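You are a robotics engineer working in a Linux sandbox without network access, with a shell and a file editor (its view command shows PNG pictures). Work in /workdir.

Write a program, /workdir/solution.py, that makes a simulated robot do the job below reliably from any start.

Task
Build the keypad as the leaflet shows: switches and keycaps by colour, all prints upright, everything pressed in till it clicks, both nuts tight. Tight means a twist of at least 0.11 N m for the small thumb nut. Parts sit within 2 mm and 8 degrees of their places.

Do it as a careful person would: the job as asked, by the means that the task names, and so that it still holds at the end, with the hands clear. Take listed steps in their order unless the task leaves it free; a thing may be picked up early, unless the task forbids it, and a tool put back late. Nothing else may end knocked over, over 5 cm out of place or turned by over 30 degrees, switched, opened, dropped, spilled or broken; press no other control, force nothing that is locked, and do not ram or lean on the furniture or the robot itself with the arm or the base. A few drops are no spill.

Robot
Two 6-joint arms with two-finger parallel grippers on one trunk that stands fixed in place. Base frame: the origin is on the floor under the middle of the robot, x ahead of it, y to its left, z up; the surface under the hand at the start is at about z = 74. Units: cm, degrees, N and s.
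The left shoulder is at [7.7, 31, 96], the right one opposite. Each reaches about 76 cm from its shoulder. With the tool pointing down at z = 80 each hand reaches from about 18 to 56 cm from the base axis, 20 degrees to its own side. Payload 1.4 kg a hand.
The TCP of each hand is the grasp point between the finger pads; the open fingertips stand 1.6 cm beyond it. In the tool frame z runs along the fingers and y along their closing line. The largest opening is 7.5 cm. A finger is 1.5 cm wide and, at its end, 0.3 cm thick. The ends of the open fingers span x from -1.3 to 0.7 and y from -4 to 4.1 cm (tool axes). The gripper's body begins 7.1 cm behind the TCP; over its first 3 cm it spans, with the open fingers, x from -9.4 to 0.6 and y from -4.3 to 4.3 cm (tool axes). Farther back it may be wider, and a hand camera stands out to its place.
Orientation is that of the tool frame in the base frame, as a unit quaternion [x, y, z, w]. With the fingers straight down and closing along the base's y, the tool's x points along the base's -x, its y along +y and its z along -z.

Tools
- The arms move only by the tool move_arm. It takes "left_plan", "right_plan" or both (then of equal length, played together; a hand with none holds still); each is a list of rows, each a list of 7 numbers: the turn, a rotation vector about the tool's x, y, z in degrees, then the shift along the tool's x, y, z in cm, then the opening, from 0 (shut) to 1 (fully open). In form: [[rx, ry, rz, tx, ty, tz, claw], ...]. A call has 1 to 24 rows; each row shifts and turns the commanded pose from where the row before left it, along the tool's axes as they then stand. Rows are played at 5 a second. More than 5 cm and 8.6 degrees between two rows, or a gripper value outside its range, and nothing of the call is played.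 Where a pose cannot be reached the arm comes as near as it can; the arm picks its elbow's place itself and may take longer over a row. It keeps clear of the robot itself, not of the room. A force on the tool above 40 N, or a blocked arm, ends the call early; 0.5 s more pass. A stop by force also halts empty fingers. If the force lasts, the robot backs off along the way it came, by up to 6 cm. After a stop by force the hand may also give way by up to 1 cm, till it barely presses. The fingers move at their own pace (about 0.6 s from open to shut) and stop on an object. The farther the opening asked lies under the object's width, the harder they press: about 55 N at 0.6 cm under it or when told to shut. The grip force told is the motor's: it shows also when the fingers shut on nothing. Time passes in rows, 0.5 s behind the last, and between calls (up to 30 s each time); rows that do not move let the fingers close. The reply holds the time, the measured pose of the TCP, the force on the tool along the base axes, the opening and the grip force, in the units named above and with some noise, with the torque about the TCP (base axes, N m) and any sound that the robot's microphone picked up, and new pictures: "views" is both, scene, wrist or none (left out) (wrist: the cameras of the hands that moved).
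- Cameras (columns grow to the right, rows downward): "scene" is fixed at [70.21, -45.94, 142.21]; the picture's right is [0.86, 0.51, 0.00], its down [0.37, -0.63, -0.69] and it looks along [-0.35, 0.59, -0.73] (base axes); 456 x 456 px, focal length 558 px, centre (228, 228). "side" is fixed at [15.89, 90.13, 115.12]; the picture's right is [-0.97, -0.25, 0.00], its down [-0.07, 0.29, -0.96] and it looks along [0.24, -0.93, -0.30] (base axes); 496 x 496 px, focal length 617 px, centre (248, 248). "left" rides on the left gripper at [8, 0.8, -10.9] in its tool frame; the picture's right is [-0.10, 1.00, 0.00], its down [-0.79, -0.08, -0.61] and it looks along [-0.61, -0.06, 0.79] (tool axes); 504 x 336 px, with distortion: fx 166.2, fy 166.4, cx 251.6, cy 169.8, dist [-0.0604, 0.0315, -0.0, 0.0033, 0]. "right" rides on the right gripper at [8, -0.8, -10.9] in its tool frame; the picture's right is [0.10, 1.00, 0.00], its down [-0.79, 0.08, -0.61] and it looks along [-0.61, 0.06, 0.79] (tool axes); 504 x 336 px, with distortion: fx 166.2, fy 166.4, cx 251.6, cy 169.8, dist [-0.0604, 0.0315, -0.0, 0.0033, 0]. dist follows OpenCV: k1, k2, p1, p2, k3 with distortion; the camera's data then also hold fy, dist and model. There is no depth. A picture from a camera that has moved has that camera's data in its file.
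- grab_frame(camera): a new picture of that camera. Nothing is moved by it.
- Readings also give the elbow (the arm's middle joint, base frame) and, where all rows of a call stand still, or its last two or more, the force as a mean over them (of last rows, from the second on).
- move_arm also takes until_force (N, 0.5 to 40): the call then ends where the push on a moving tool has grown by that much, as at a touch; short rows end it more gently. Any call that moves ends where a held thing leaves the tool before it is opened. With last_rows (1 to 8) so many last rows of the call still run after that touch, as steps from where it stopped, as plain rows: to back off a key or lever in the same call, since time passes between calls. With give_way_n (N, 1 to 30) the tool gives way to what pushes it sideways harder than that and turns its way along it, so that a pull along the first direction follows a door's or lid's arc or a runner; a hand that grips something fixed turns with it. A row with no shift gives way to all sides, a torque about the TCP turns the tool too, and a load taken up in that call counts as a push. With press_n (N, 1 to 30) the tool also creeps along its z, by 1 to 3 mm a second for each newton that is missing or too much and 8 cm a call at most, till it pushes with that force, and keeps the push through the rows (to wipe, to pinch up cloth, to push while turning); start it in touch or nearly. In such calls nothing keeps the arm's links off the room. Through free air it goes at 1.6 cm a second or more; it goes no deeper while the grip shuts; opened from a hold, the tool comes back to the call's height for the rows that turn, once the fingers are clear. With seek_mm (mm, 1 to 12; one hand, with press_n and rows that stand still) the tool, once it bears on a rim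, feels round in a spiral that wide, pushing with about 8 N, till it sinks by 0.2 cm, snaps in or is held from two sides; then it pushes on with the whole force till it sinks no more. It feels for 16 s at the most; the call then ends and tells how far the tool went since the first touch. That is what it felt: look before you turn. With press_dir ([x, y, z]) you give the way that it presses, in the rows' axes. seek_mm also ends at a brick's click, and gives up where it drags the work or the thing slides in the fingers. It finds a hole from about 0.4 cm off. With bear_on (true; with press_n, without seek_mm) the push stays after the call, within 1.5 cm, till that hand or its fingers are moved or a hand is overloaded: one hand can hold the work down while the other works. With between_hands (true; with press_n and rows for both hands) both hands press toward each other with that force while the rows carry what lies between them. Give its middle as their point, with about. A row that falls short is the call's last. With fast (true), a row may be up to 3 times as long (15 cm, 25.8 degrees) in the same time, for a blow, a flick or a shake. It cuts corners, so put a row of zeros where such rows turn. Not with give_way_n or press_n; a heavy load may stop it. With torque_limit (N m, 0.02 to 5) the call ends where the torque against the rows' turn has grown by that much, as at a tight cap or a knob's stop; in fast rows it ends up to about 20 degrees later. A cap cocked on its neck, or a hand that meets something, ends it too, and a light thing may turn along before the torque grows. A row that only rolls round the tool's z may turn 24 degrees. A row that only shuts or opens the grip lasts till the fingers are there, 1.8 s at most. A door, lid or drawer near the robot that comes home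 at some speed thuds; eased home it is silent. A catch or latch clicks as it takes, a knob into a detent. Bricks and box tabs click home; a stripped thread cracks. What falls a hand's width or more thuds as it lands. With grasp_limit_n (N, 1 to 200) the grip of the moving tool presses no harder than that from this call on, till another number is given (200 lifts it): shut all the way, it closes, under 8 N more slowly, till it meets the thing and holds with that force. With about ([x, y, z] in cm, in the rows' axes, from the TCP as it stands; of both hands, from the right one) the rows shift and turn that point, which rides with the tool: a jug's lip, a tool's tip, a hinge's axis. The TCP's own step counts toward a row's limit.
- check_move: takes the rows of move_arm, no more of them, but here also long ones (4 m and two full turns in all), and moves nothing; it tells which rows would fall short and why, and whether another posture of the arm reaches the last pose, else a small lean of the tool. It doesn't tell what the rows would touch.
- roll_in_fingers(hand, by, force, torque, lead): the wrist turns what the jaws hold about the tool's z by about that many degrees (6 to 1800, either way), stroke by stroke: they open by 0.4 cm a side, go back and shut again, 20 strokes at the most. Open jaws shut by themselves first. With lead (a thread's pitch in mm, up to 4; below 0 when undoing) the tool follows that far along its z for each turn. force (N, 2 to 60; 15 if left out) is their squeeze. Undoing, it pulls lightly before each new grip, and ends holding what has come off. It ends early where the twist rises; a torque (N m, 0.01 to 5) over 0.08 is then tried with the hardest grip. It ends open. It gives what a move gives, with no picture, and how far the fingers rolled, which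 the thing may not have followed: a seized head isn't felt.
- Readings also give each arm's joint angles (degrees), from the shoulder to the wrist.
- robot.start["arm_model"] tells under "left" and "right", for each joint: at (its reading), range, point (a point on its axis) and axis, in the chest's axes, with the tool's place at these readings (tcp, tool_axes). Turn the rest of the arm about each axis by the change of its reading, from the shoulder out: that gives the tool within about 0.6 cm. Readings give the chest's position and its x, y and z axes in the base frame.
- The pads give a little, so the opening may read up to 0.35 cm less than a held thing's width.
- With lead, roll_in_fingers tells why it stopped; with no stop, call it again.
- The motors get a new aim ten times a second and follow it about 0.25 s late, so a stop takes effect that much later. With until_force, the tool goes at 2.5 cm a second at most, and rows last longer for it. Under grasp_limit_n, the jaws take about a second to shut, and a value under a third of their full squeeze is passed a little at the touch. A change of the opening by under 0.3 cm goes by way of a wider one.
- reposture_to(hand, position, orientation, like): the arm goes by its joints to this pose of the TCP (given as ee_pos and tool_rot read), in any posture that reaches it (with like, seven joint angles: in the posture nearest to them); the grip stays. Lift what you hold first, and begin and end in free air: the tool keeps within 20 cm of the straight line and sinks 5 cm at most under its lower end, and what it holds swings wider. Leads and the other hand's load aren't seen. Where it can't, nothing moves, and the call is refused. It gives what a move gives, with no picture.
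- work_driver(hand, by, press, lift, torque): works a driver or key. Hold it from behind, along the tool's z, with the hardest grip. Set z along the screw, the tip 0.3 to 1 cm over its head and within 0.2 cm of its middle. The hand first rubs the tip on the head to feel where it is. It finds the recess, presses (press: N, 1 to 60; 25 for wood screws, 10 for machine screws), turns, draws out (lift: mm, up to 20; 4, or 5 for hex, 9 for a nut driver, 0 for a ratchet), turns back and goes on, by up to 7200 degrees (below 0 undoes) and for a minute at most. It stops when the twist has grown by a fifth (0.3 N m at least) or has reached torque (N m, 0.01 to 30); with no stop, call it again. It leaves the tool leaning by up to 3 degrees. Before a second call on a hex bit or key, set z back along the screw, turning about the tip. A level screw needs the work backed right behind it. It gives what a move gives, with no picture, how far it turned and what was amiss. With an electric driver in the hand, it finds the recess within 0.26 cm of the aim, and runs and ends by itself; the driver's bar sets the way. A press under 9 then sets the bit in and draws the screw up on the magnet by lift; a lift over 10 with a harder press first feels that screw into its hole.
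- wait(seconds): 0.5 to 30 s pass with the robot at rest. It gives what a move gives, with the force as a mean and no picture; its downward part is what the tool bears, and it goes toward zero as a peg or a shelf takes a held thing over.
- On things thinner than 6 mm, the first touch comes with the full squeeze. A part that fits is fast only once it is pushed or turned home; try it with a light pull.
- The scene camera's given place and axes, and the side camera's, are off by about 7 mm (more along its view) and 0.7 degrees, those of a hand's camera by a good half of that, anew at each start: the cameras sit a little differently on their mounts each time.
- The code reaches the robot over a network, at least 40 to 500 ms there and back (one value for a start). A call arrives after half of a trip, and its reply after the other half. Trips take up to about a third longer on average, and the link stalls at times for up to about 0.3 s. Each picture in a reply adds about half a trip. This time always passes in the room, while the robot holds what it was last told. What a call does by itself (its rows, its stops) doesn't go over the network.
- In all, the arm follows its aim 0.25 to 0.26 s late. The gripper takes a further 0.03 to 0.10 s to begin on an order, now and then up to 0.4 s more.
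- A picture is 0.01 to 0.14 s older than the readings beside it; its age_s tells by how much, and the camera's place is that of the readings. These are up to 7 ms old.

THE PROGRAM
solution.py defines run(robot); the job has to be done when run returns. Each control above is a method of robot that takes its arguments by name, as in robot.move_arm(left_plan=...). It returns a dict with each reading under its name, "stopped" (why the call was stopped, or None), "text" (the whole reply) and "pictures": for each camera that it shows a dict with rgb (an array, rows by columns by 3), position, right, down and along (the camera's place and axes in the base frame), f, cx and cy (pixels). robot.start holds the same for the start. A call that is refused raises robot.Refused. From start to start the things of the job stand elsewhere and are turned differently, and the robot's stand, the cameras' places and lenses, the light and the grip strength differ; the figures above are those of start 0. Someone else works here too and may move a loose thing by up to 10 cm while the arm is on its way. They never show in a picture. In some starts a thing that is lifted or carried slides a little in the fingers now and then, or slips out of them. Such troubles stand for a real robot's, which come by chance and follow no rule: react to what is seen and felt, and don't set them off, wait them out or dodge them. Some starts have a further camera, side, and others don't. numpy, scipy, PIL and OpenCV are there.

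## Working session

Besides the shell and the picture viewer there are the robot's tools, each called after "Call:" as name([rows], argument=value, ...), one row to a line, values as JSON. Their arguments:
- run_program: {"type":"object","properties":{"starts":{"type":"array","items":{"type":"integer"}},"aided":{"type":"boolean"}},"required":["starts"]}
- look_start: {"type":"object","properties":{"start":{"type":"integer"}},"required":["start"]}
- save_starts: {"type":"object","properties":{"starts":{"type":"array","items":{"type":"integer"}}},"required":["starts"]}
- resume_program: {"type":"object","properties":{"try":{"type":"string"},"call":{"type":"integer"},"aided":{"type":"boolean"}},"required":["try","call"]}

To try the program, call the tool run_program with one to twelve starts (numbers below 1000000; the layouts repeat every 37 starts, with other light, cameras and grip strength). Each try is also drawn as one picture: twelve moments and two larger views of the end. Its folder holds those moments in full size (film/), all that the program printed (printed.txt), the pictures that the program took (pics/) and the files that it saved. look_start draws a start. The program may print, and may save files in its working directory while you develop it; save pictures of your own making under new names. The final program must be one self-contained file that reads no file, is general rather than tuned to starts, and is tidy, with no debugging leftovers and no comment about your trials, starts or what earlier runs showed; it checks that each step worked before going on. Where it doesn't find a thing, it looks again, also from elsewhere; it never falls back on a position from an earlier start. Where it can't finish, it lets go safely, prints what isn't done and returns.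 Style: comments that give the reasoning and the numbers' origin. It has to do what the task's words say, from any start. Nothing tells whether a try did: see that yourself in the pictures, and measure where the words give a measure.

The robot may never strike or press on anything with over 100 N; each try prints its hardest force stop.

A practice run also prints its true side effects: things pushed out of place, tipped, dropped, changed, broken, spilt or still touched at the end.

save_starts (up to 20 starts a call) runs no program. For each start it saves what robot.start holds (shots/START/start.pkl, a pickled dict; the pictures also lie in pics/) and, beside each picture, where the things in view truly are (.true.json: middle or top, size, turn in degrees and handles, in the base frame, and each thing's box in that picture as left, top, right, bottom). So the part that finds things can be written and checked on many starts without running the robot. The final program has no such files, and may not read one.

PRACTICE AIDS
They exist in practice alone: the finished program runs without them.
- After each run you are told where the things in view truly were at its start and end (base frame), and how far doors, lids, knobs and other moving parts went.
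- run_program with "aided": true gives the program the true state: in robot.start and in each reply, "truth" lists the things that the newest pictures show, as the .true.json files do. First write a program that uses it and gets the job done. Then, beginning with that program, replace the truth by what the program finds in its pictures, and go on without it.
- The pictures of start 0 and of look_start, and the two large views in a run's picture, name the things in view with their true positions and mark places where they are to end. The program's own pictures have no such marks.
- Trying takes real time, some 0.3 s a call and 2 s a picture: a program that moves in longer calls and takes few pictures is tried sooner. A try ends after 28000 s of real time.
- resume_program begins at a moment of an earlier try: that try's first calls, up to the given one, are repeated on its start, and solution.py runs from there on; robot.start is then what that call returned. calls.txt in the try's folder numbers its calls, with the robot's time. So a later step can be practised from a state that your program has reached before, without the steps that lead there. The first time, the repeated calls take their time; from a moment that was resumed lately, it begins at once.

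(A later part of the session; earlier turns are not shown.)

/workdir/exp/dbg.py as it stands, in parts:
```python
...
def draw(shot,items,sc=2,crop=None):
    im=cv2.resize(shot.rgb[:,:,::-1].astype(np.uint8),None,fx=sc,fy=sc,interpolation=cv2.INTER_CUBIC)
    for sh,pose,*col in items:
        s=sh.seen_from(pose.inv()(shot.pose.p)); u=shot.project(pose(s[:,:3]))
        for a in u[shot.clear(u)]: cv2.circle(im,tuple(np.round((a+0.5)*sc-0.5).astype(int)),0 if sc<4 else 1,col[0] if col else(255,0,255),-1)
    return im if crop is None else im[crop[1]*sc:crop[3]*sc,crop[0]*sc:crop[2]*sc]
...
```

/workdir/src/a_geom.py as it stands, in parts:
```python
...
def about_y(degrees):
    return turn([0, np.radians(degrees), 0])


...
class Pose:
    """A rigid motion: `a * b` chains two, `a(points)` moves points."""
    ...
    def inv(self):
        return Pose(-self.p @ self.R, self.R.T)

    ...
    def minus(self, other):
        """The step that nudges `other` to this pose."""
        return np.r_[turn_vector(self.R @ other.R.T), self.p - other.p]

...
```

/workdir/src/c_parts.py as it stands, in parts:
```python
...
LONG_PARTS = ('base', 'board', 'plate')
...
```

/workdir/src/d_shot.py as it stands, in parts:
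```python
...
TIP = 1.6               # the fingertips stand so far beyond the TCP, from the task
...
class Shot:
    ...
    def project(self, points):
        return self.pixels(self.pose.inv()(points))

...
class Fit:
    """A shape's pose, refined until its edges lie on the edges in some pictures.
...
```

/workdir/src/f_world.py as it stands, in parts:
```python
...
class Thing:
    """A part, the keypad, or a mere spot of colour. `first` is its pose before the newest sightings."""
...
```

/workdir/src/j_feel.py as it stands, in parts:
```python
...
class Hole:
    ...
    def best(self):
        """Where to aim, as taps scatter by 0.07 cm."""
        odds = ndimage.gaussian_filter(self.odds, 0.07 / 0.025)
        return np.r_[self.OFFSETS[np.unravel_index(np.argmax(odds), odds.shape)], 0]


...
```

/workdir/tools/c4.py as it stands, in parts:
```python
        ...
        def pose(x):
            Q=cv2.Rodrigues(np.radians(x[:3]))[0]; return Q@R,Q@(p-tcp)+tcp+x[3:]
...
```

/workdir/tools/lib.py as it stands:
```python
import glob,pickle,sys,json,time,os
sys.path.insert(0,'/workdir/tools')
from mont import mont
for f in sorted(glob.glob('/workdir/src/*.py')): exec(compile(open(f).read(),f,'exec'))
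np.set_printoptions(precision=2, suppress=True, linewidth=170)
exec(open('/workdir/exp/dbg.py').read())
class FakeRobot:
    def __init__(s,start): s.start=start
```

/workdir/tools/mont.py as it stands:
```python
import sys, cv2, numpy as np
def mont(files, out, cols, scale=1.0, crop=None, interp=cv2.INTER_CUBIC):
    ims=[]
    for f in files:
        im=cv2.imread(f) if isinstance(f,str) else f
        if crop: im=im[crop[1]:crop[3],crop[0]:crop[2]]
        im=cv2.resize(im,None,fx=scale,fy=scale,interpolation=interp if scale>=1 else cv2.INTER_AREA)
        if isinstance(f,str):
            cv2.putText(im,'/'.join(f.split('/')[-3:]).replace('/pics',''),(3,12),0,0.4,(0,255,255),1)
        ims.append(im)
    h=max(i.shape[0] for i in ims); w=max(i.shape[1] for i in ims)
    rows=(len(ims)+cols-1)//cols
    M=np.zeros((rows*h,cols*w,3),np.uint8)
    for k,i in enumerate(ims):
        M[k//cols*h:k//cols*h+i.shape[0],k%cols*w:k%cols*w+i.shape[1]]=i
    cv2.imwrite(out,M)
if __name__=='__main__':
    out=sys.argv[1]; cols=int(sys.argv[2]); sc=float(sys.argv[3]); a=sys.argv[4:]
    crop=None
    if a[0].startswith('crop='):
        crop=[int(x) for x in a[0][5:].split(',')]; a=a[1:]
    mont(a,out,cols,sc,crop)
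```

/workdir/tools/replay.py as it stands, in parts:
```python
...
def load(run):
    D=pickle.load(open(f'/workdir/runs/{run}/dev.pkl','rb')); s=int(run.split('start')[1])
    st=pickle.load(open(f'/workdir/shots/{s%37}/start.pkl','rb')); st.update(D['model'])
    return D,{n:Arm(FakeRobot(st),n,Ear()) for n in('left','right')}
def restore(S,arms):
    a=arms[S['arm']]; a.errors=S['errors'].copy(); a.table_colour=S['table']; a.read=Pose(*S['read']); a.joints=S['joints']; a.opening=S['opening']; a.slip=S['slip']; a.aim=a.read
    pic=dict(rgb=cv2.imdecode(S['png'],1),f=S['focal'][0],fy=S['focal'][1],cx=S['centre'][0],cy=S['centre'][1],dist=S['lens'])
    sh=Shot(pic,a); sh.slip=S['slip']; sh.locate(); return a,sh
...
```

View /tmp/show.png

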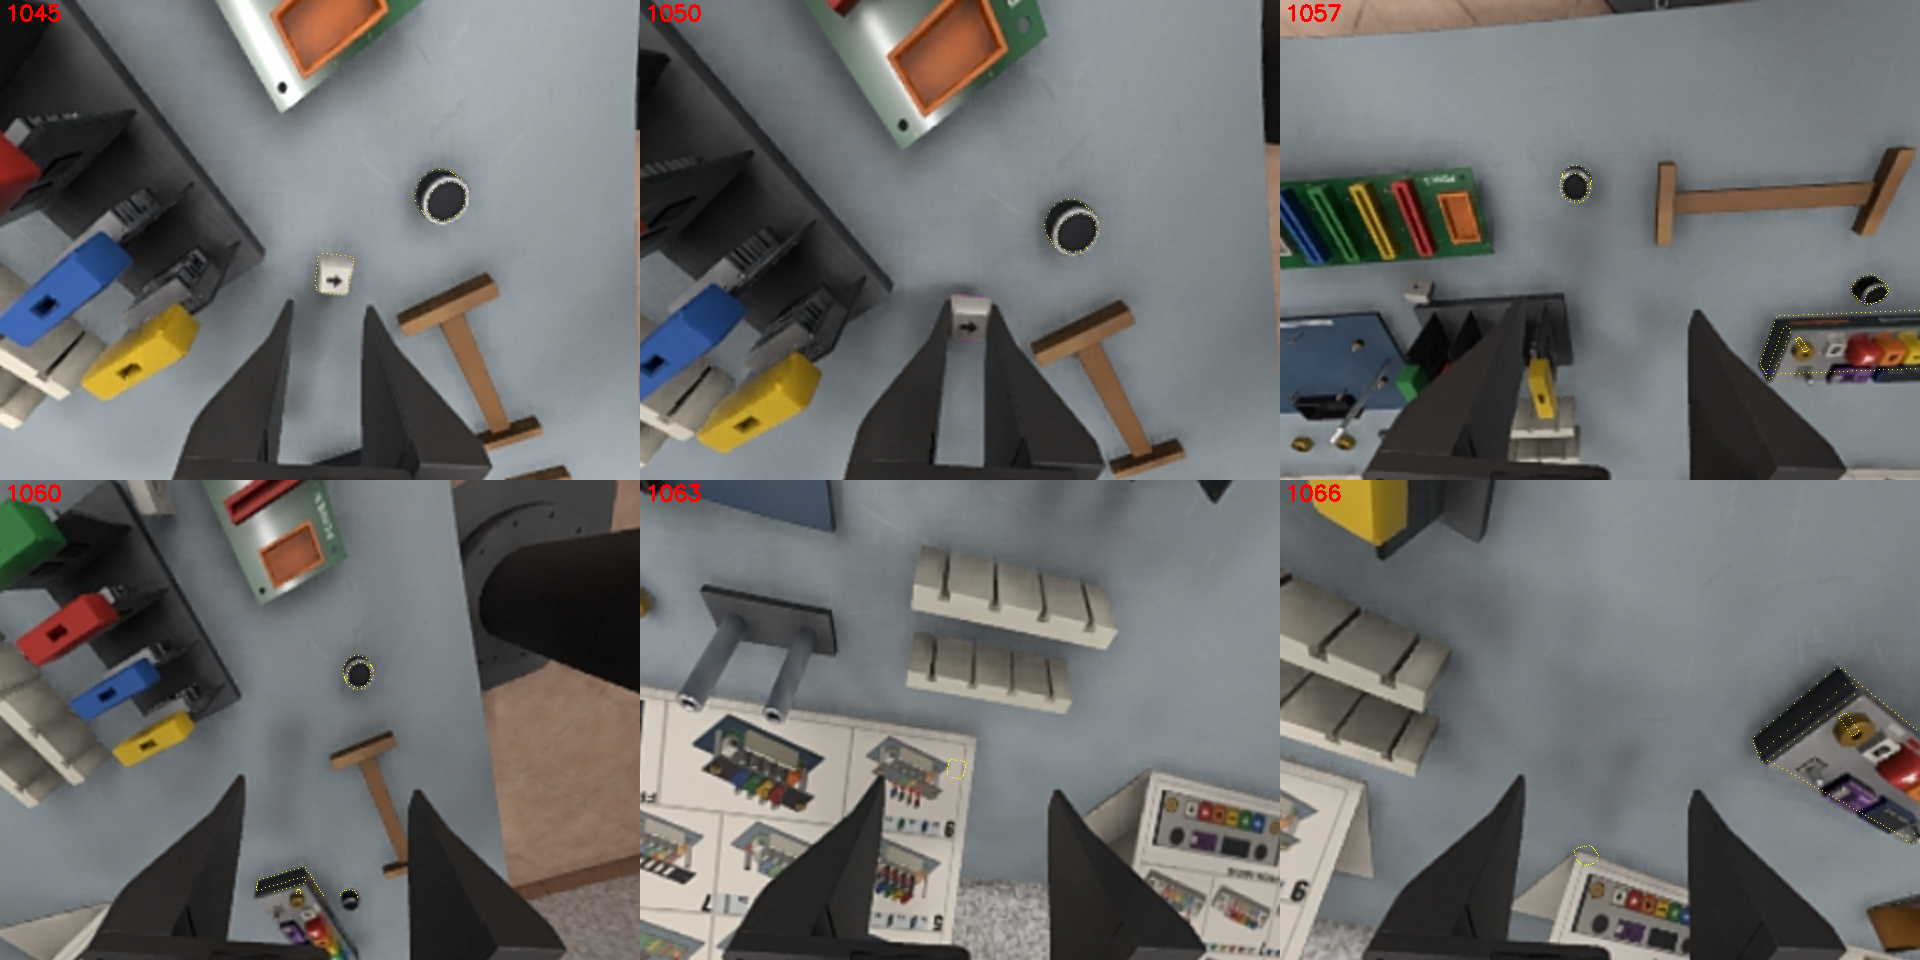

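```bash
cd /workdir/tools; cat replay.py; cat ../src/d_shot.py | sed -n 60,151p
```

```text
from lib import *
import types
def load(run):
    D=pickle.load(open(f'/workdir/runs/{run}/dev.pkl','rb')); s=int(run.split('start')[1])
    st=pickle.load(open(f'/workdir/shots/{s%37}/start.pkl','rb')); st.update(D['model'])
    return D,{n:Arm(FakeRobot(st),n,Ear()) for n in('left','right')}
def restore(S,arms):
    a=arms[S['arm']]; a.errors=S['errors'].copy(); a.table_colour=S['table']; a.read=Pose(*S['read']); a.joints=S['joints']; a.opening=S['opening']; a.slip=S['slip']; a.aim=a.read
    pic=dict(rgb=cv2.imdecode(S['png'],1),f=S['focal'][0],fy=S['focal'][1],cx=S['centre'][0],cy=S['centre'][1],dist=S['lens'])
    sh=Shot(pic,a); sh.slip=S['slip']; sh.locate(); return a,sh
def things_of(S):
    out=[]
    for k,c,p,R,v,_ in S['things']:
        t=Thing(k,Pose(p,R),c); t.votes=v; out.append(t)
    return out
def bench_of(D,arms,S=None):
    S=S or D['shots'][-1]
    for s in D['shots']:
        if s['n']<=S['n']: arms[s['arm']].errors=s['errors'].copy()
    te=Terrain(); te.bound=D['bound']; te.edge=15
    inward=te.STEP*ndimage.distance_transform_edt(te.bound>TABLE+1.5); te.likely=np.minimum(te.bound,TABLE+2+1.6*inward)
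    T=things_of(S); pad=[t for t in T if t.kind=='base'][0]
    return types.SimpleNamespace(arms=list(arms.values()),terrain=te,pad=pad,world=types.SimpleNamespace(things=T),allows=lambda *a:True)
    def pixels(self, points):
        """Pixels of points given in camera axes (OpenCV's lens model)."""
        k1, k2, p1, p2, k3 = self.lens
        x, y = np.moveaxis(points[..., :2] / np.maximum(points[..., 2:], 0.5), -1, 0)
        r = x * x + y * y
        gain = 1 + r * (k1 + r * (k2 + r * k3))
        bent = np.stack([x * gain + 2 * p1 * x * y + p2 * (r + 2 * x * x),
                         y * gain + p1 * (r + 2 * y * y) + 2 * p2 * x * y], -1)
        return np.clip(bent * self.focal + self.centre, -2e3, 2e3)

    def project(self, points):
        return self.pixels(self.pose.inv()(points))

    def rays(self, pixels):
        camera = np.array([[self.focal[0], 0, self.centre[0]], [0, self.focal[1], self.centre[1]], [0, 0, 1]])
        flat = cv2.undistortPoints(np.array(pixels, float).reshape(-1, 1, 2), camera, self.lens)[:, 0]
        return unit(np.c_[flat, np.ones(len(flat))]) @ self.pose.R.T

    def on_level(self, pixels, z):
        rays = self.rays(pixels)
        return self.pose.p + rays * (z - self.pose.p[2]) / np.minimum(rays[:, 2:], -0.05)

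    def clear(self, pixels, margin=1.5):
        """Which pixels lie in the picture and off the gripper?"""
        rows, columns = self.clearance.shape
        u = np.clip(np.round(pixels[..., 0]), 0, columns - 1).astype(int)
        v = np.clip(np.round(pixels[..., 1]), 0, rows - 1).astype(int)
        return self.clearance[v, u] > margin

    def edges_near(self, pixels, normals, reach, rising=False):
        """How far along each normal the strongest near edge lies (pixels), and its step in colour.
        rising: only edges from dark to bright count."""
        along = np.arange(-reach - 1, reach + 1.01, 0.5)
        profile = sample(self.rgb, pixels[:, None] + along[:, None] * normals[:, None])
        change = profile[:, 2:] - profile[:, :-2]
        slope = np.maximum(change.sum(2), 0) / 3 ** 0.5 if rising else np.linalg.norm(change, axis=2)
        left, middle, right = slope[:, :-2], slope[:, 1:-1], slope[:, 2:]
        along = along[2:-2]
        peaks = np.where((middle >= left) & (middle > right), middle, 0)
        best = np.arange(len(pixels)), np.argmax(peaks * np.exp(-0.7 * (along / reach) ** 2), 1)
        bend = np.minimum(left[best] - 2 * middle[best] + right[best], -1e-6)
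        return along[best[1]] + 0.25 * np.clip((left[best] - right[best]) / bend, -1, 1), peaks[best]


class Fit:
    """A shape's pose, refined until its edges lie on the edges in some pictures.

    spread: the prior's standard deviations about the guess (three turns in radians, three shifts
    in cm, room axes). reach: how far off the guess may be (pixels). behind: what may hide the shape.
    info, pull: what the pictures alone tell of those six numbers. in_view: the part of the edges
    that is in clear view, share: the part of those that was found, count: how many that is."""

    MIN_STEP = 9.0      # grey levels per pixel; the grain stays below it
    EDGE_SD = 0.45      # pixels; more than one sample's scatter, as neighbours err alike

    def __init__(self, shots, shape, guess, spread, reach=3.0, behind=None):
        self.pose, self.info, self.share, self.count, self.in_view = guess, np.zeros((6, 6)), 0.0, 0, 0.0
        prior = np.diag(np.asarray(spread, float) ** -2)
        for k, r in enumerate(r for r in (12, 9, 9, 6, 6, 4.5, 3, 3, 2, 1.5, 1.5) if r <= reach):
            if k % 3 == 0:
                samples = [shape.seen_from(self.pose.inv()(shot.pose.p)) for shot in shots]
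                whole = sum(map(len, samples))
                if behind is not None:
                    samples = [s[~behind.hides(self.pose(s[:, :3]), shot.pose.p, -0.12)] for s, shot in zip(samples, shots)]
            rows = np.vstack([np.zeros((0, 8)), *[self.measure(shot, s, r) for s, shot in zip(samples, shots)]])
            if len(rows) < 5:
                return
            J, offset, strength = rows[:, :6], rows[:, 6], rows[:, 7]
            found = strength > self.MIN_STEP
            pull, step = prior @ guess.minus(self.pose), np.zeros(6)
            for width in (0.6, 0.3, 0.2, 0.2):
                weight = found * np.minimum(1, strength / 30) / (1 + ((offset - J @ step) / (width * r)) ** 2)
                self.info = (J.T * weight) @ J / self.EDGE_SD ** 2
                step = np.linalg.solve(self.info + prior, (J.T * weight) @ offset / self.EDGE_SD ** 2 + pull)
            self.pose = self.pose.nudged(step)
        self.pull = (J.T * weight) @ (offset - J @ step) / self.EDGE_SD ** 2
        self.count = int(np.sum(found & (abs(offset - J @ step) < 0.7)))
        self.share, self.in_view = self.count / len(found), len(found) / whole

    def measure(self, shot, samples, reach):
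        """Per edge sample in clear view: how the six numbers move it across its edge,
        how far off the picture's edge lies, and how strong that is."""
        points, along = self.pose(samples[:, :3]), samples[:, 3:6] @ self.pose.R.T
        pixels = shot.project(points + np.vstack([np.zeros(3), 0.01 * np.eye(3)])[:, None])
        clear = shot.clear(pixels[0], 1.0 + 0.5 * reach)
        if not clear.any():
            return np.zeros((0, 8))
        pixels, rates = pixels[0, clear], 100 * (pixels[1:, clear] - pixels[0, clear])
        normals = unit(np.einsum('an,anb->nb', along[clear].T, rates)[:, ::-1] * [1, -1] + 1e-12)
        rates = np.einsum('anb,nb->na', rates, normals)
        return np.column_stack([np.cross(points[clear] - self.pose.p, rates), rates,
                                *shot.edges_near(pixels, normals, reach)])
```

```bash
cd /workdir/tools; cat ../exp/dbg.py; cat lib.py; cat > held.py <<'E'
from replay import *
import glob
ims=[]
for d in sorted(glob.glob('/workdir/runs/%s_start*'%sys.argv[1])):
    run=d.split('/')[-1]; D,arms=load(run); prev=None
    for S in D['shots']:
        if S['hold'] and S['hold'][0] not in LONG_PARTS:
            a,sh=restore(S,arms); t=Thing(S['hold'][0],Pose(),S['hold'][1]); P=Pose(*S['hold'][2:])
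            s2=copy.copy(sh); s2.pose=a.mount
            near,wide=[0.02, 0.015, 0.03, 0.3, 0.05, 0.03], [0.04, 0.12, 0.05, 0.4, 0.06, 0.03]
            first=best=Fit([s2],t.shape,P,near,4.5); pads=Pose([0,0,TIP-0.3])
            for swing in (0, -10, 10, -20, 20, -30, 30):
                if not swing or best.share < 0.55:
                    fit = Fit([s2], t.shape, pads * Pose(R=about_y(swing)) * pads.inv() * P, wide, 9)
                    if fit.count > 1.2 * best.count + 5: best = fit
            if best is not first or first.share<0.5:
                u,v=s2.project(P.p[None])[0].astype(int); crop=(u-30,v-30,u+30,v+40)
                row=[np.ascontiguousarray(draw(s2,it,4,crop)) for it in ([],[(t.shape,first.pose,(0,255,255))],[(t.shape,best.pose,(0,255,255))])]
                dd=best.pose.minus(P)
                cv2.putText(row[0],f"{run[9:]} {S['n']} {t.name}",(3,14),0,0.5,(0,0,255),1); cv2.putText(row[1],f"{first.share:.2f} {first.count} w{S['opening']:.2f}",(3,14),0,0.5,(0,0,255),1); cv2.putText(row[2],f"{best.share:.2f} {best.count} {np.degrees(dd[1]):.0f} {dd[3]:.2f}",(3,14),0,0.5,(0,0,255),1)
                ims.append(np.hstack(row))
k=3; ims+=[ims[0]*0]*(-len(ims)%k); print(len(ims))
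cv2.imwrite('/tmp/show.png',np.vstack([np.hstack(ims[i:i+k]) for i in range(0,len(ims),k)]))
E
python held.py 033
```

```text
import pickle,time,os
np.set_printoptions(precision=2, suppress=True, linewidth=170)
def kind_of(name):
    for k,w in(('base','base'),('board','board'),('plate','plate'),('nut','nut'),('knob','knob'),('display','display'),('controller','controller'),('switch','key switch'),('cap','keycap')):
        if w in name: return k
def draw(shot,items,sc=2,crop=None):
    im=cv2.resize(shot.rgb[:,:,::-1].astype(np.uint8),None,fx=sc,fy=sc,interpolation=cv2.INTER_CUBIC)
    for sh,pose,*col in items:
        s=sh.seen_from(pose.inv()(shot.pose.p)); u=shot.project(pose(s[:,:3]))
        for a in u[shot.clear(u)]: cv2.circle(im,tuple(np.round((a+0.5)*sc-0.5).astype(int)),0 if sc<4 else 1,col[0] if col else(255,0,255),-1)
    return im if crop is None else im[crop[1]*sc:crop[3]*sc,crop[0]*sc:crop[2]*sc]
def truth_things(T):
    return [Thing(kind_of(t['name']),standing(*t['centre'][:2],t['yaw'],t['foot_top_z'][0]),t['name'].split()[0] if 'key' in t['name'].split()[1][:3] else None) for t in T if kind_of(t['name'])]
def say(*a):
    open('log.txt','a').write(' '.join(f'{x:.2f}' if isinstance(x,float) else str(x) for x in a)+'\n')
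def ps(P): return f'[{P.p[0]:.2f} {P.p[1]:.2f} {P.p[2]:.2f} yaw {P.yaw:.1f} tilt {P.tilt:.1f}]'
import glob,pickle,sys,json,time,os
sys.path.insert(0,'/workdir/tools')
from mont import mont
for f in sorted(glob.glob('/workdir/src/*.py')): exec(compile(open(f).read(),f,'exec'))
np.set_printoptions(precision=2, suppress=True, linewidth=170)
exec(open('/workdir/exp/dbg.py').read())
class FakeRobot:
    def __init__(s,start): s.start=start
24
```

View /tmp/show.png

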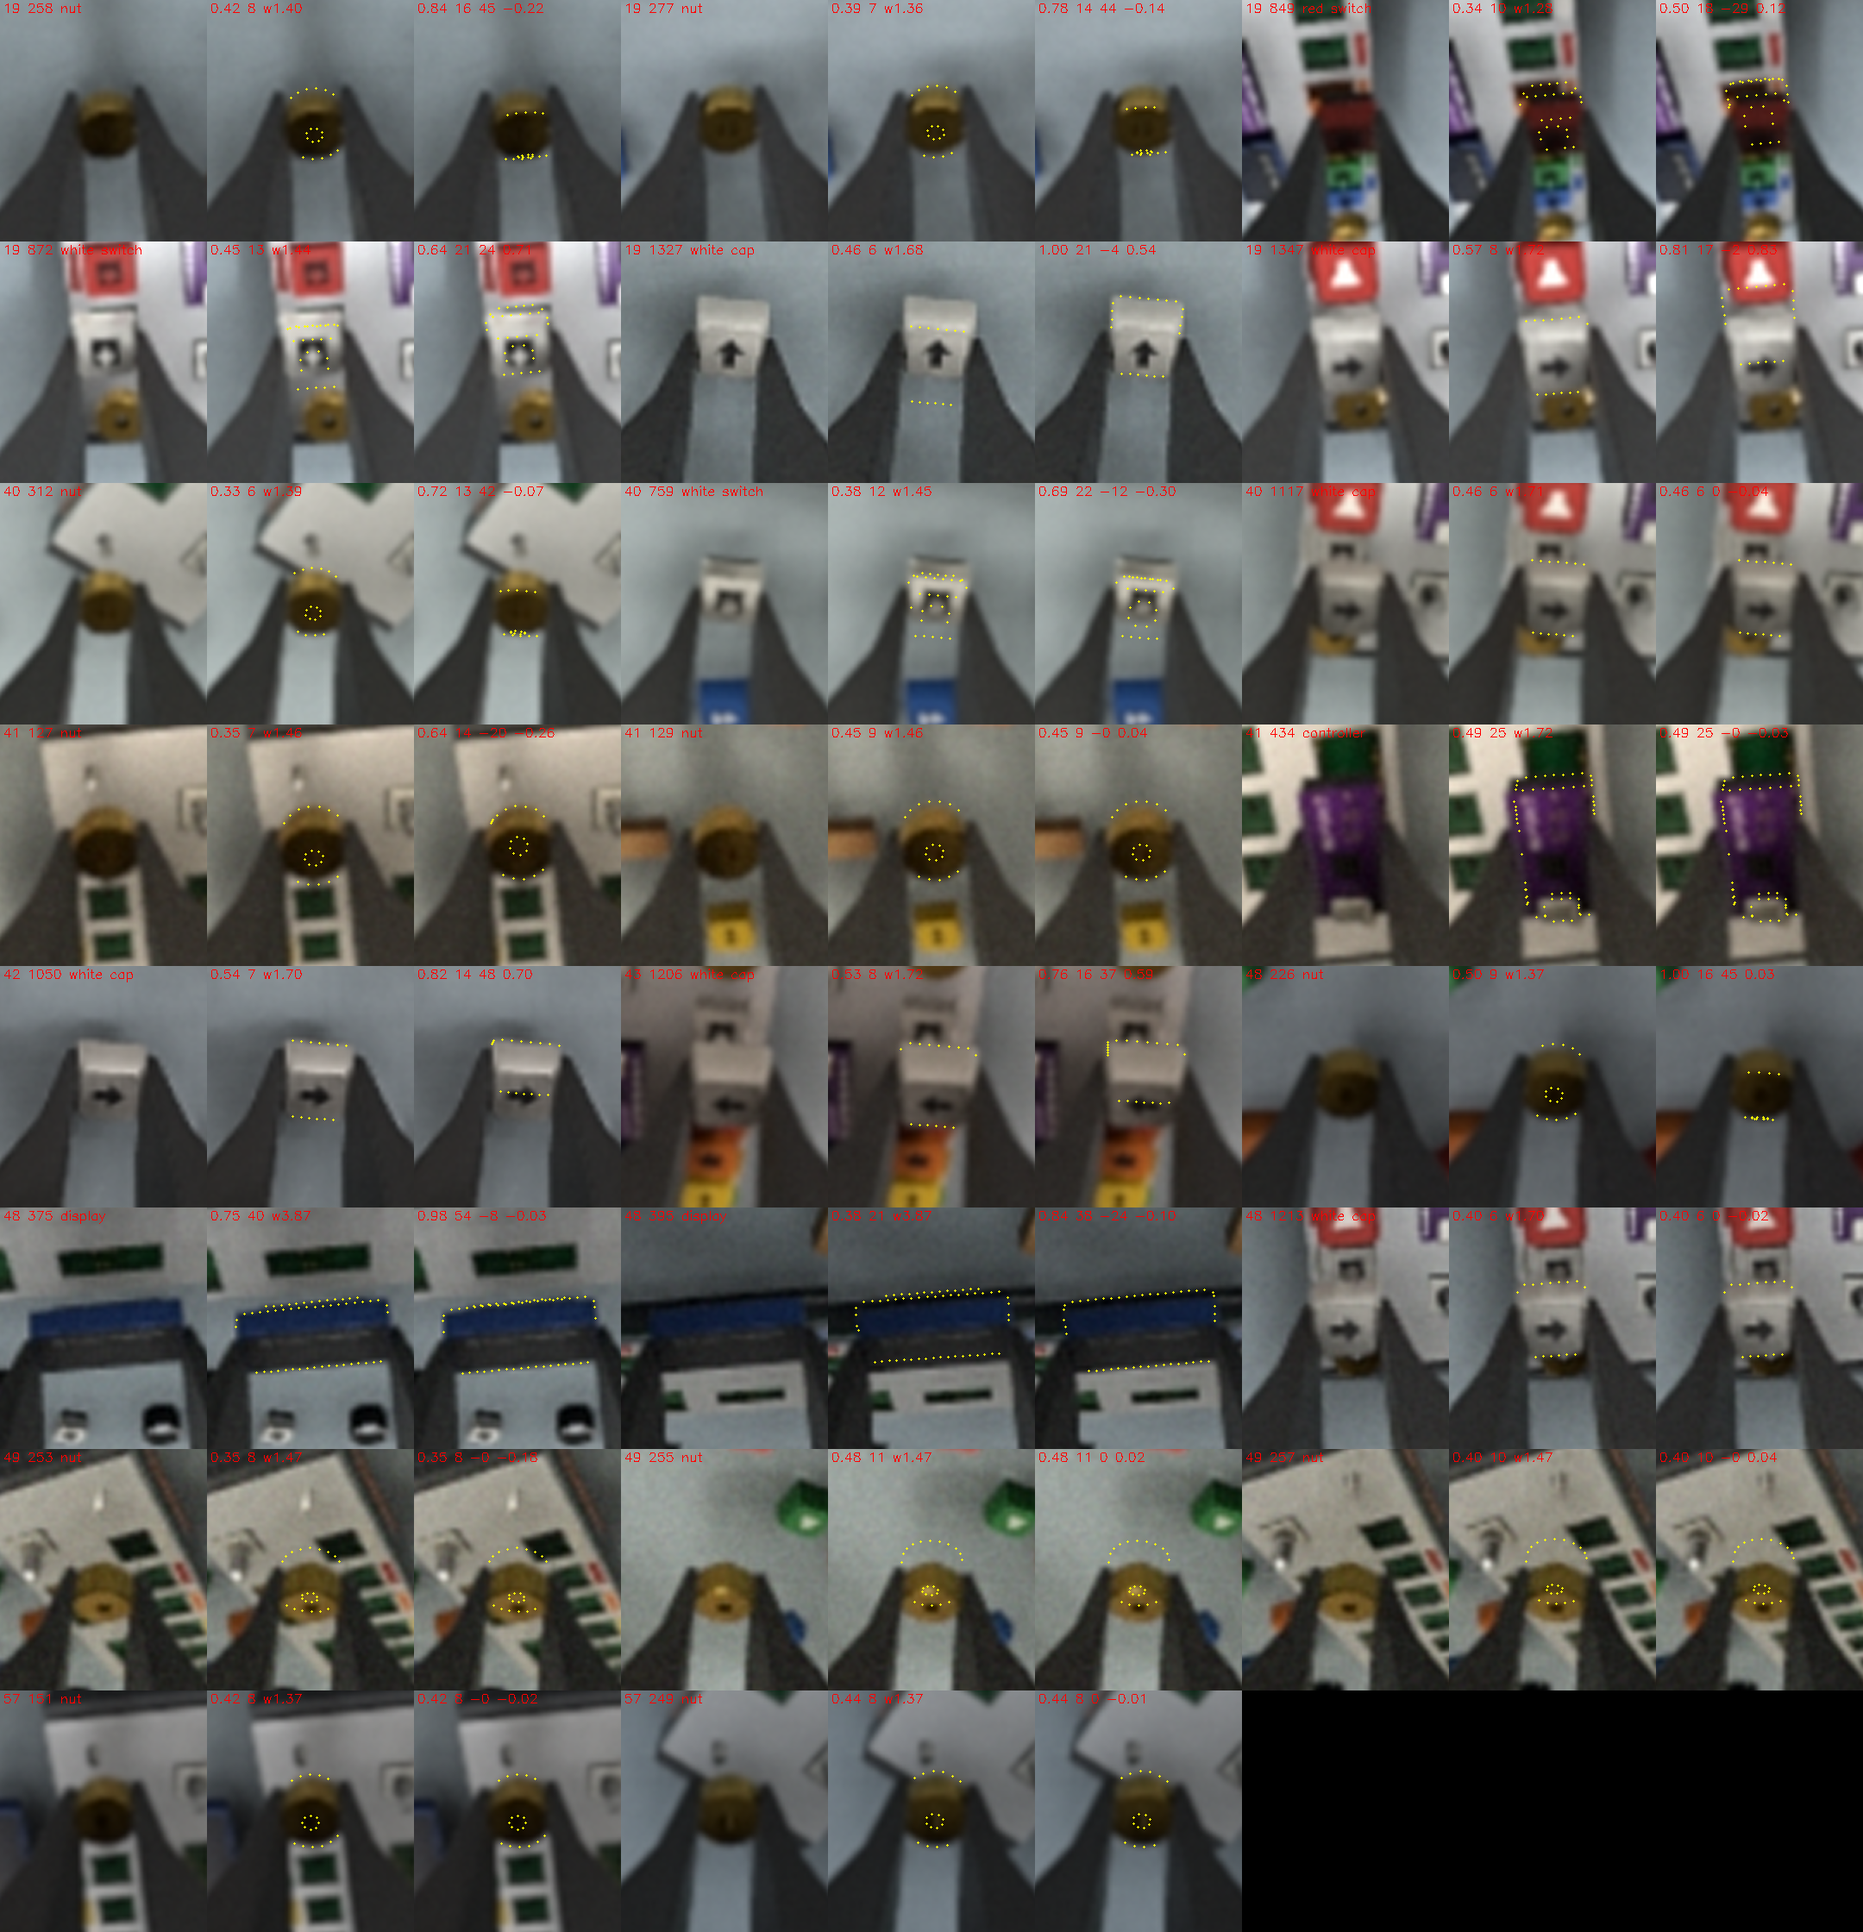

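```bash
cd /workdir; grep -n -v -e '^  search' -e '   turned' -e '   back' -e '    then' runs/033_start49/log.txt | sed -n 18,110p | cut -c1-210
```

```text
18:   press sunk 0.98 of 1.48 F [-0.2 -0.4  7.4] 
19:  IN board right residual [ 0.13  0.09 -0.05] [ 0.14 -0.09  0.05] [n 57 t 120 real 201 cpu 20 loose 0]
20:  drag [-1.16  1.56  1.5 ]
21:  level [176, 174, 175] 0.89 [-0.04 -0.   -0.11 -0.04  0.03 -0.04]
22:PART plate [23.95 -11.76 75.01 yaw 91.9 tilt 18.0] votes [0.] [n 62 t 126 real 210 cpu 20 loose 0]
23:  plan plate cost 24.67 right 180 -32 (-4, 0, 0) ('via', '[44.53 -6.38 75.96 yaw 87.9 tilt 0.1]', 'left', 180, 16, 4)
24:  !! 69 ["right hand out of reach, approached as far as the arm can: row 12 (row 12: the arm would meet the robot's body; short by 0.8 cm and 0.0 degrees)"]
25:  TROUBLE the right arm was stopped on its way [n 69 t 144 real 232 cpu 29 loose 0]
26:PART plate [23.95 -11.76 75.01 yaw 91.9 tilt 18.0] votes [0.] [n 69 t 144 real 232 cpu 29 loose 0]
27:  plan plate cost 26.67 right 180 -32 (-4, 0, 0) ('via', '[44.53 -6.38 75.96 yaw 87.9 tilt 0.1]', 'left', 180, 16, 4)
28:  lowered 0 [ 0.33 -0.16 -0.01] [ 0.08 -0.01 -0.01]
29:  !! 80 ["right hand out of reach, approached as far as the arm can: row 2 (row 2: the arm would meet the robot's body; short by 0.4 cm and 1.0 degrees)"]
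30:  grip 5.50 off [0.12 0.18 0.18] F [-0.2 -1.1  3.3]
31:  in hand  1.00 1.00 358 [-0.6   0.41  0.4 ] [-0.03  0.06  0.06]
32:  set down [44.36 -6.93 75.80 yaw 87.5 tilt 1.7] [n 89 t 178 real 289 cpu 38 loose 0]
33:PART plate [44.36 -6.93 75.96 yaw 87.5 tilt 0.0] votes [0.] [n 92 t 182 real 295 cpu 38 loose 0]
34:  plan plate cost 5.66 left 180 16 (4, 0, 0) direct
35:  lowered 0 [-0.17 -0.42  0.23] [0.09 0.01 0.03]
36:  grip 5.50 off [-0.01  0.12 -0.04] F [-0.5  1.4  0.5]
37:  in hand  0.93 0.93 305 [-0.33 -0.12  0.17] [-0.09  0.    0.02]
38:  pad [44.53 -6.34 74.05 yaw 178.1 tilt 0.1] (0.79, 154) slip [ 0.04  0.03 -0.22] [-0.04  0.01 -0.04] [n 107 t 209 real 334 cpu 43 loose 0]
39:  in hand  0.87 0.87 285 [ 0.01  0.04 -0.04] [ 0.03  0.   -0.03]
40:   ref aim [0.01 0.35] at [0.02 0.28 0.05] F 2.60 
41:   tap aim [0. 0.] at [-0.03  0.14  0.07] F 3.20 
42:   tap aim [ 0.   -0.03] at [-0.1   0.17  0.03] F 2.70 
43:   tap aim [ 0.   -0.03] at [-0.11  0.12  0.03] F 3.10 
44:   tap aim [ 0.   -0.03] at [-0.14 -0.08 -0.83] F 0.90 
45:   press sunk 1.38 of 1.25 F [-0.8  0.2  6.9] 
46:  IN plate left residual [ 0.33 -0.06  0.04] [ 0.31  0.06 -0.13] [n 119 t 228 real 365 cpu 43 loose 0]
47:  drag [-1.85 -1.56  1.4 ]
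48:  lowered 0 [-0.78 -0.47  0.09] [ 0.15 -0.22  0.32]
49:  lowered 1 [-0.04  0.32 -0.15] [-0.14  0.01 -0.06]
50:  squeeze 5.58 [-1.46  1.65 -0.  ] [ 4.17 -0.03  3.3 ]
51:  level [337, 216, 335] 0.89 [-0.08  0.07 -0.04 -0.08  0.02  0.07]
52:PART nut [46.56 8.31 74.01 yaw -0.0 tilt 0.0] votes [0.] [n 132 t 246 real 392 cpu 43 loose 0]
53:  plan nut cost 2.75 right 30 24 (0, 0, 0) direct
54:  identify nut -> nut 0.96 votes [0.]
55:  lowered 0 [-0.01 -0.04  0.03] [-0.    0.07 -0.01]
56:  grip 1.49 off [-0.03  0.06  0.02] F [-0.5 -0.5  0.9]
57:  in hand  0.84 0.84 16 [ 0.29 -0.04 -0.29] [-0.17  0.01  0.  ]
58:  pad [44.47 -6.35 74.05 yaw 178.4 tilt 0.0] (0.9, 209) slip [ 0.01 -0.15  0.24] [-0.02  0.01  0.07] [n 147 t 271 real 425 cpu 47 loose 0]
59:  in hand  0.84 0.84 16 [ 0.11  0.11 -0.11] [ 0.01 -0.01  0.  ]
60:   ref aim [0.01 0.35] at [ 0.09  0.17 -0.21] F 1.10 
61:   tap aim [0. 0.] at [-0.04  0.06 -0.07] F 2.50 
62:   tap aim [ 0.   -0.03] at [-0.09  0.1  -0.08] F 2.10 
63:   tap aim [ 0.02 -0.03] at [-0.05  0.11 -0.09] F 3.30 
64:   tap aim [ 0.02 -0.03] at [ 0.07  0.1  -0.09] F 2.20 
65:   tap aim [ 0.   -0.03] at [-0.    0.06 -0.08] F 3.90 
66:   tap aim [ 0.   -0.05] at [-0.12 -0.03 -0.06] F 2.10 
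67:   tap aim [ 0.02 -0.05] at [-0.01  0.04 -0.04] F 0.70 
68:   tap aim [ 0.02 -0.05] at [ 0.09 -0.03 -0.11] F 1.80 
69:   tap aim [ 0.   -0.05] at [ 0.05 -0.14 -0.34] F 1.00 
70:   press sunk 0.51 of 0.42 F [1.5 0.8 5.8] 
71:  IN nut right residual [ 0.06 -0.11  0.2 ] [-0.02  0.11 -0.21] [n 163 t 296 real 486 cpu 47 loose 0]
72:SCREW right 16 176 [n 167 t 301 real 499 cpu 49 loose 0]
73:  pad [44.51 -6.38 74.05 yaw 178.3 tilt 0.1] (0.96, 342) slip [ 0.17 -0.03 -0.03] [-0.06  0.02  0.11] [n 169 t 308 real 504 cpu 49 loose 0]
74:  lowered 0 [ 0.06 -0.1  -0.27] [ 0.03 -0.08  0.06]
77:  !! 176 ['stopped in row 1 (right hand): the force on the tool passed its limit at 40 N (the readings are from after the stop); the commanded pose is now the measured one']
106:  !! 231 ['stopped in row 6 (right hand): the torque grew by the amount asked; the commanded pose is now the measured one']
107:  !! 235 ['stopped in row 5 (right hand): the torque grew by the amount asked; the commanded pose is now the measured one']
108:  twist stopped in row 5 (right hand): the torque grew by the amount asked; the commanded pose is now the measured one T [0.0, 0.05, -0.01] at -5.27 
109:  stopped 2184 True True 1.46 [n 235 t 487 real 977 cpu 50 loose 0]
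110:PART nut [58.53 -18.28 74.01 yaw 0.0 tilt 0.0] votes [0.] [n 237 t 490 real 980 cpu 50 loose 0]
111:  plan nut cost 2.65 right 0 24 (0, 0, 0) direct
112:  identify nut -> nut 0.95 votes [0.]
113:  lowered 0 [ 0.03 -0.22  0.16] [0.1  0.05 0.12]
114:  lowered 1 [0.1  0.47 0.31] [-0.15 -0.01  0.04]
115:  grip 1.47 off [ 0.14 -0.01 -0.1 ] F [0.5 0.1 1. ]
116:  in hand  0.62 0.62 15 [-0.17  0.08  0.17] [ 0.41 -0.    0.01]
117:  pad [44.55 -6.37 74.05 yaw 178.3 tilt 0.1] (0.87, 184) slip [-0.25  0.16 -0.05] [ 0.01 -0.   -0.05] [n 253 t 514 real 1007 cpu 53 loose 0]
118:  in hand  0.35 0.35 8 [-0.09 -0.15  0.1 ] [-0.18 -0.02 -0.  ]
119:  pad [44.55 -6.45 74.05 yaw 178.1 tilt 0.1] (0.89, 318) slip [-0.15  0.15  0.17] [-0.05  0.13 -0.02] [n 255 t 518 real 1014 cpu 54 loose 0]
120:  in hand  0.48 0.48 11 [-0.36  0.17  0.35] [ 0.02 -0.05  0.  ]
121:  pad [44.54 -6.40 74.05 yaw 178.3 tilt 0.1] (0.89, 215) slip [-0.22  0.1  -0.06] [ 0.06 -0.05 -0.04] [n 257 t 522 real 1020 cpu 54 loose 0]
122:   ref aim [0.01 0.35] at [-0.09  0.16 -0.32] F 1.30 
123:   ref aim [-0.35  0.01] at [-0.48 -0.06 -0.31] F 2.50 
124:   tap aim [0. 0.] at [-0.14 -0.06 -0.11] F 3.60 
125:   tap aim [0. 0.] at [-0.03  0.03 -0.13] F 3.70 
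126:   tap aim [ 0.02 -0.03] at [ 0.19 -0.08 -0.37] F 4.00 
127:   press sunk 0.30 of 0.42 F [-0.1  1.3  6.7] 
128:  IN nut right residual [-0.09  0.04  0.04] [-0.11  0.01  0.  ] [n 270 t 541 real 1048 cpu 54 loose 0]
129:SCREW left 0 232 [n 276 t 550 real 1063 cpu 55 loose 0]
130:  pad [44.57 -6.45 74.05 yaw 178.2 tilt 0.1] (0.94, 322) slip [ 0.06 -0.19 -0.03] [-0.05  0.    0.02] [n 278 t 558 real 1069 cpu 56 loose 0]
131:  lowered 0 [0.22 0.15 0.05] [-0.12  0.03 -0.03]
132:  stopped 0 False False 1.86 [n 283 t 568 real 1085 cpu 56 loose 0]
133:SCREW left 0 232 [n 286 t 571 real 1092 cpu 57 loose 0]
134:  pad [44.57 -6.44 74.05 yaw 178.1 tilt 0.1] (0.92, 320) slip [ 0.07 -0.17  0.01] [0.   0.06 0.  ] [n 288 t 576 real 1095 cpu 57 loose 0]
135:  lowered 0 [-0.07 -0.09  0.17] [ 0.03 -0.04 -0.02]
139:  stopped 224 False False 0.34 [n 298 t 599 real 1138 cpu 57 loose 0]
140:SCREW left 0 232 [n 301 t 602 real 1144 cpu 58 loose 0]
141:  pad [44.57 -6.46 74.05 yaw 178.2 tilt 0.1] (0.93, 325) slip [ 0.12 -0.14  0.08] [ 0.03  0.07 -0.02] [n 303 t 606 real 1147 cpu 59 loose 0]
142:  lowered 0 [ 0.1  -0.06 -0.08] [-0.06 -0.31 -0.04]
143:  lowered 1 [-0.2  -0.23  0.02] [ 0.08 -0.08  0.03]
```

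```bash
cd /workdir; grep -n -e 'pop' -e snap runs/033_start50/texts.txt | cut -c1-100 | head -30; grep -n -e '^PART' -e '  IN' -e TROUBLE -e 'set down' -e TAKE -e WRITE runs/033_start50/log.txt | sed -n 18,60p | cut -c1-170; grep -c . /dev/null; grep -e thud -e 'left the tool' runs/03[0-3]_start*/texts.txt runs/02[0-9]_start*/texts.txt | cut -c1-170
```

```text
6:364 764.2 move_arm ['heard: snap']
7:417 836.9 move_arm ['heard: snap']
8:449 881.3 move_arm ['heard: snap']
9:480 926.5 move_arm ['heard: snap']
10:513 970.8 move_arm ['heard: snap']
11:545 1017.1 move_arm ['heard: snap']
12:576 1061.6 move_arm ['heard: snap']
13:810 1416.2 move_arm ['heard: snap']
15:927 1598.4 move_arm ['heard: pop']
16:928 1600.1 move_arm ['heard: snap']
18:943 1622.2 move_arm ['heard: snap']
20:982 1681.6 move_arm ['heard: snap']
22:1073 1824.4 move_arm ['heard: snap']
25:1148 1935.0 move_arm ['heard: pop, pop, pop']
27:1198 2007.7 move_arm ['heard: snap']
43:1775 2855.1 move_arm ['heard: snap']
45:1806 2900.5 move_arm ['heard: snap']
47:1831 2940.8 move_arm ['heard: snap']
48:1860 2983.9 move_arm ['heard: snap']
49:1874 3000.8 move_arm ['heard: pop']
198:  IN blue switch left residual [ 0.02 -0.01  0.01] [-0.02 -0.01 -0.01] [n 439 t 869 real 1508 cpu 51 loose 0]
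201:PART green switch [27.48 21.61 74.00 yaw 69.0 tilt 0.0] votes [0.] [n 451 t 884 real 1532 cpu 51 loose 0]
213:  IN green switch left residual [ 0.01 -0.05 -0.08] [-0.01 -0.05  0.08] [n 472 t 916 real 1582 cpu 52 loose 0]
216:PART yellow switch [39.71 20.46 73.99 yaw -21.8 tilt 0.0] votes [0.] [n 482 t 929 real 1610 cpu 52 loose 0]
228:  IN yellow switch left residual [-0.17 -0.1   0.06] [ 0.17 -0.1  -0.06] [n 505 t 961 real 1652 cpu 53 loose 0]
231:PART orange switch [34.04 21.38 74.00 yaw 64.3 tilt 0.0] votes [0.] [n 515 t 974 real 1678 cpu 53 loose 0]
244:  IN orange switch left residual [ 0.05 -0.   -0.02] [-0.05 -0.    0.02] [n 537 t 1007 real 1725 cpu 55 loose 0]
247:PART red switch [29.87 26.33 74.00 yaw 38.2 tilt 0.0] votes [0.] [n 547 t 1020 real 1746 cpu 55 loose 0]
260:  IN red switch left residual [ 0.    0.01 -0.01] [-0.    0.01  0.01] [n 568 t 1052 real 1795 cpu 56 loose 0]
264:PART white switch [46.67 9.08 73.99 yaw 35.3 tilt 0.1] votes [0.] [n 581 t 1069 real 1826 cpu 56 loose 0]
321:  TROUBLE the white switch finds no hole [n 678 t 1217 real 2094 cpu 59 loose 0]
322:  set down [42.53 18.67 73.98 yaw -0.0 tilt 0.4] [n 682 t 1223 real 2102 cpu 59 loose 0]
323:PART white switch [42.53 18.67 74.00 yaw -0.0 tilt 0.0] votes [0.] [n 685 t 1228 real 2106 cpu 59 loose 0]
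379:  TROUBLE the white switch finds no hole [n 771 t 1363 real 2343 cpu 61 loose 0]
380:  set down [42.84 18.96 73.87 yaw -0.1 tilt 0.9] [n 775 t 1370 real 2352 cpu 61 loose 0]
381:PART white switch [42.84 18.96 74.00 yaw -0.1 tilt 0.0] votes [0.] [n 778 t 1374 real 2356 cpu 61 loose 0]
394:  IN white switch left residual [-0.1  -0.04  0.01] [ 0.1  -0.04 -0.01] [n 802 t 1406 real 2406 cpu 62 loose 0]
397:PART blue cap [49.44 0.19 73.99 yaw 9.4 tilt 0.0] votes [ 8.66  1.68 10.98  1.74] [n 812 t 1419 real 2432 cpu 62 loose 0]
454:  TROUBLE the blue cap finds no hole [n 901 t 1561 real 2668 cpu 66 loose 0]
455:  set down [39.06 -11.17 73.65 yaw 150.6 tilt 0.9] [n 905 t 1568 real 2677 cpu 66 loose 0]
456:PART blue cap [39.06 -11.17 74.00 yaw 150.6 tilt 0.0] votes [12.53  1.9   9.95  1.85] [n 908 t 1573 real 2681 cpu 66 loose 0]
462:  TROUBLE the blue cap is not where it was [n 912 t 1578 real 2685 cpu 67 loose 0]
463:PART blue cap [38.40 -10.79 74.00 yaw 60.5 tilt 0.0] votes [0.19 2.02 0.2  1.46] [n 913 t 1579 real 2687 cpu 67 loose 0]
472:  IN blue cap right residual [-0.28 -0.   -0.3 ] [-0.19  0.    0.36] [n 928 t 1600 real 2709 cpu 68 loose 0]
478:PART green cap [31.92 -9.31 74.00 yaw 16.2 tilt 0.0] votes [ 6.36  4.38  6.1  14.58] [n 949 t 1633 real 2738 cpu 69 loose 0]
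490:  IN green cap left residual [-0.18  0.09  0.1 ] [ 0.19  0.1  -0.07] [n 972 t 1668 real 2782 cpu 70 loose 0]
497:PART yellow cap [32.15 -4.42 74.00 yaw 47.1 tilt 0.0] votes [0.46 0.09 0.37 0.09] [n 991 t 1697 real 2815 cpu 71 loose 0]
541:  IN yellow cap left residual [-0.11 -0.07  0.09] [ 0.11 -0.07 -0.09] [n 1063 t 1811 real 3005 cpu 73 loose 0]
546:PART orange cap [48.84 -11.86 73.99 yaw 41.5 tilt 0.1] votes [11.37 12.6  11.39 14.51] [n 1075 t 1827 real 3029 cpu 73 loose 0]
557:  IN orange cap right residual [ 0.45 -0.04 -0.12] [0.46 0.04 0.07] [n 1097 t 1861 real 3076 cpu 75 loose 0]
572:  TAKE OUT orange cap
577:  TROUBLE the jaws did not close on the orange cap as they should [n 1149 t 1936 real 3187 cpu 76 loose 3]
707:WRITE OFF [n 1518 t 2452 real 3791 cpu 94 loose 2]
761:PART red cap [44.01 1.13 73.99 yaw 15.2 tilt 0.1] votes [20.55 16.94 20.11 46.86] [n 1744 t 2813 real 4181 cpu 116 loose 2]
772:  IN red cap left residual [-0.01  0.    0.06] [ 0.02  0.   -0.06] [n 1766 t 2843 real 4229 cpu 117 loose 2]
776:PART white cap [24.38 -17.38 74.04 yaw -32.3 tilt 0.0] votes [ 7.39 10.95  7.32 16.05] [n 1777 t 2858 real 4254 cpu 117 loose 2]
786:  IN white cap right residual [-0.04 -0.04  0.1 ] [-0.06  0.04 -0.1 ] [n 1798 t 2890 real 4307 cpu 119 loose 2]
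790:PART knob [41.68 7.96 74.01 yaw -0.0 tilt 0.2] votes [0.] [n 1808 t 2904 real 4330 cpu 119 loose 2]
802:  IN knob left residual [-0.01  0.04  0.06] [ 0.01  0.04 -0.06] [n 1831 t 2941 real 4383 cpu 122 loose 1]
803:PART knob [46.34 14.44 73.99 yaw 0.0 tilt 0.2] votes [0.] [n 1834 t 2945 real 4390 cpu 122 loose 2]
819:  IN knob left residual [0.11 0.06 0.12] [-0.11  0.06 -0.12] [n 1860 t 2984 real 4450 cpu 125 loose 1]
968:WRITE OFF [n 2267 t 3547 real 5252 cpu 146 loose 3]
0
runs/033_start19/texts.txt:218 414.6 move_arm ['stopped in row 9 (left hand): the held thing left the tool; the commanded pose is now the measured one']
runs/033_start39/texts.txt:433 777.0 move_arm ['stopped in row 15 (left hand): the held thing left the tool; the commanded pose is now the measured one']
runs/033_start39/texts.txt:1159 1708.1 move_arm ['stopped in row 14 (right hand): the held thing left the tool; the commanded pose is now the measured one']
runs/033_start42/texts.txt:1053 1546.4 move_arm ['heard: thud', 'stopped in row 9 (right hand): the held thing left the tool; the commanded pose is now the measured one']
runs/022_start5/texts.txt:45 90.0 move_arm ['stopped in row 7 (left hand): the held thing left the tool; the commanded pose is now the measured one']
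runs/022_start6/texts.txt:68 129.3 move_arm ['stopped in row 1 (right hand): the held thing left the tool; the commanded pose is now the measured one']
runs/022_start7/texts.txt:423 671.1 move_arm ['stopped in row 7 (left hand): the held thing left the tool; the commanded pose is now the measured one']
runs/025_start22/texts.txt:76 172.2 move_arm ['stopped in row 13 (left hand): the held thing left the tool; the commanded pose is now the measured one']
runs/025_start22/texts.txt:269 591.6 move_arm ['stopped in row 9 (left hand): the held thing left the tool; the commanded pose is now the measured one']
runs/025_start28/texts.txt:46 91.2 move_arm ['stopped in row 11 (left hand): the held thing left the tool; the commanded pose is now the measured one']
runs/026_start31/texts.txt:75 142.1 move_arm ['stopped in row 10 (left hand): the held thing left the tool; the commanded pose is now the measured one']
```

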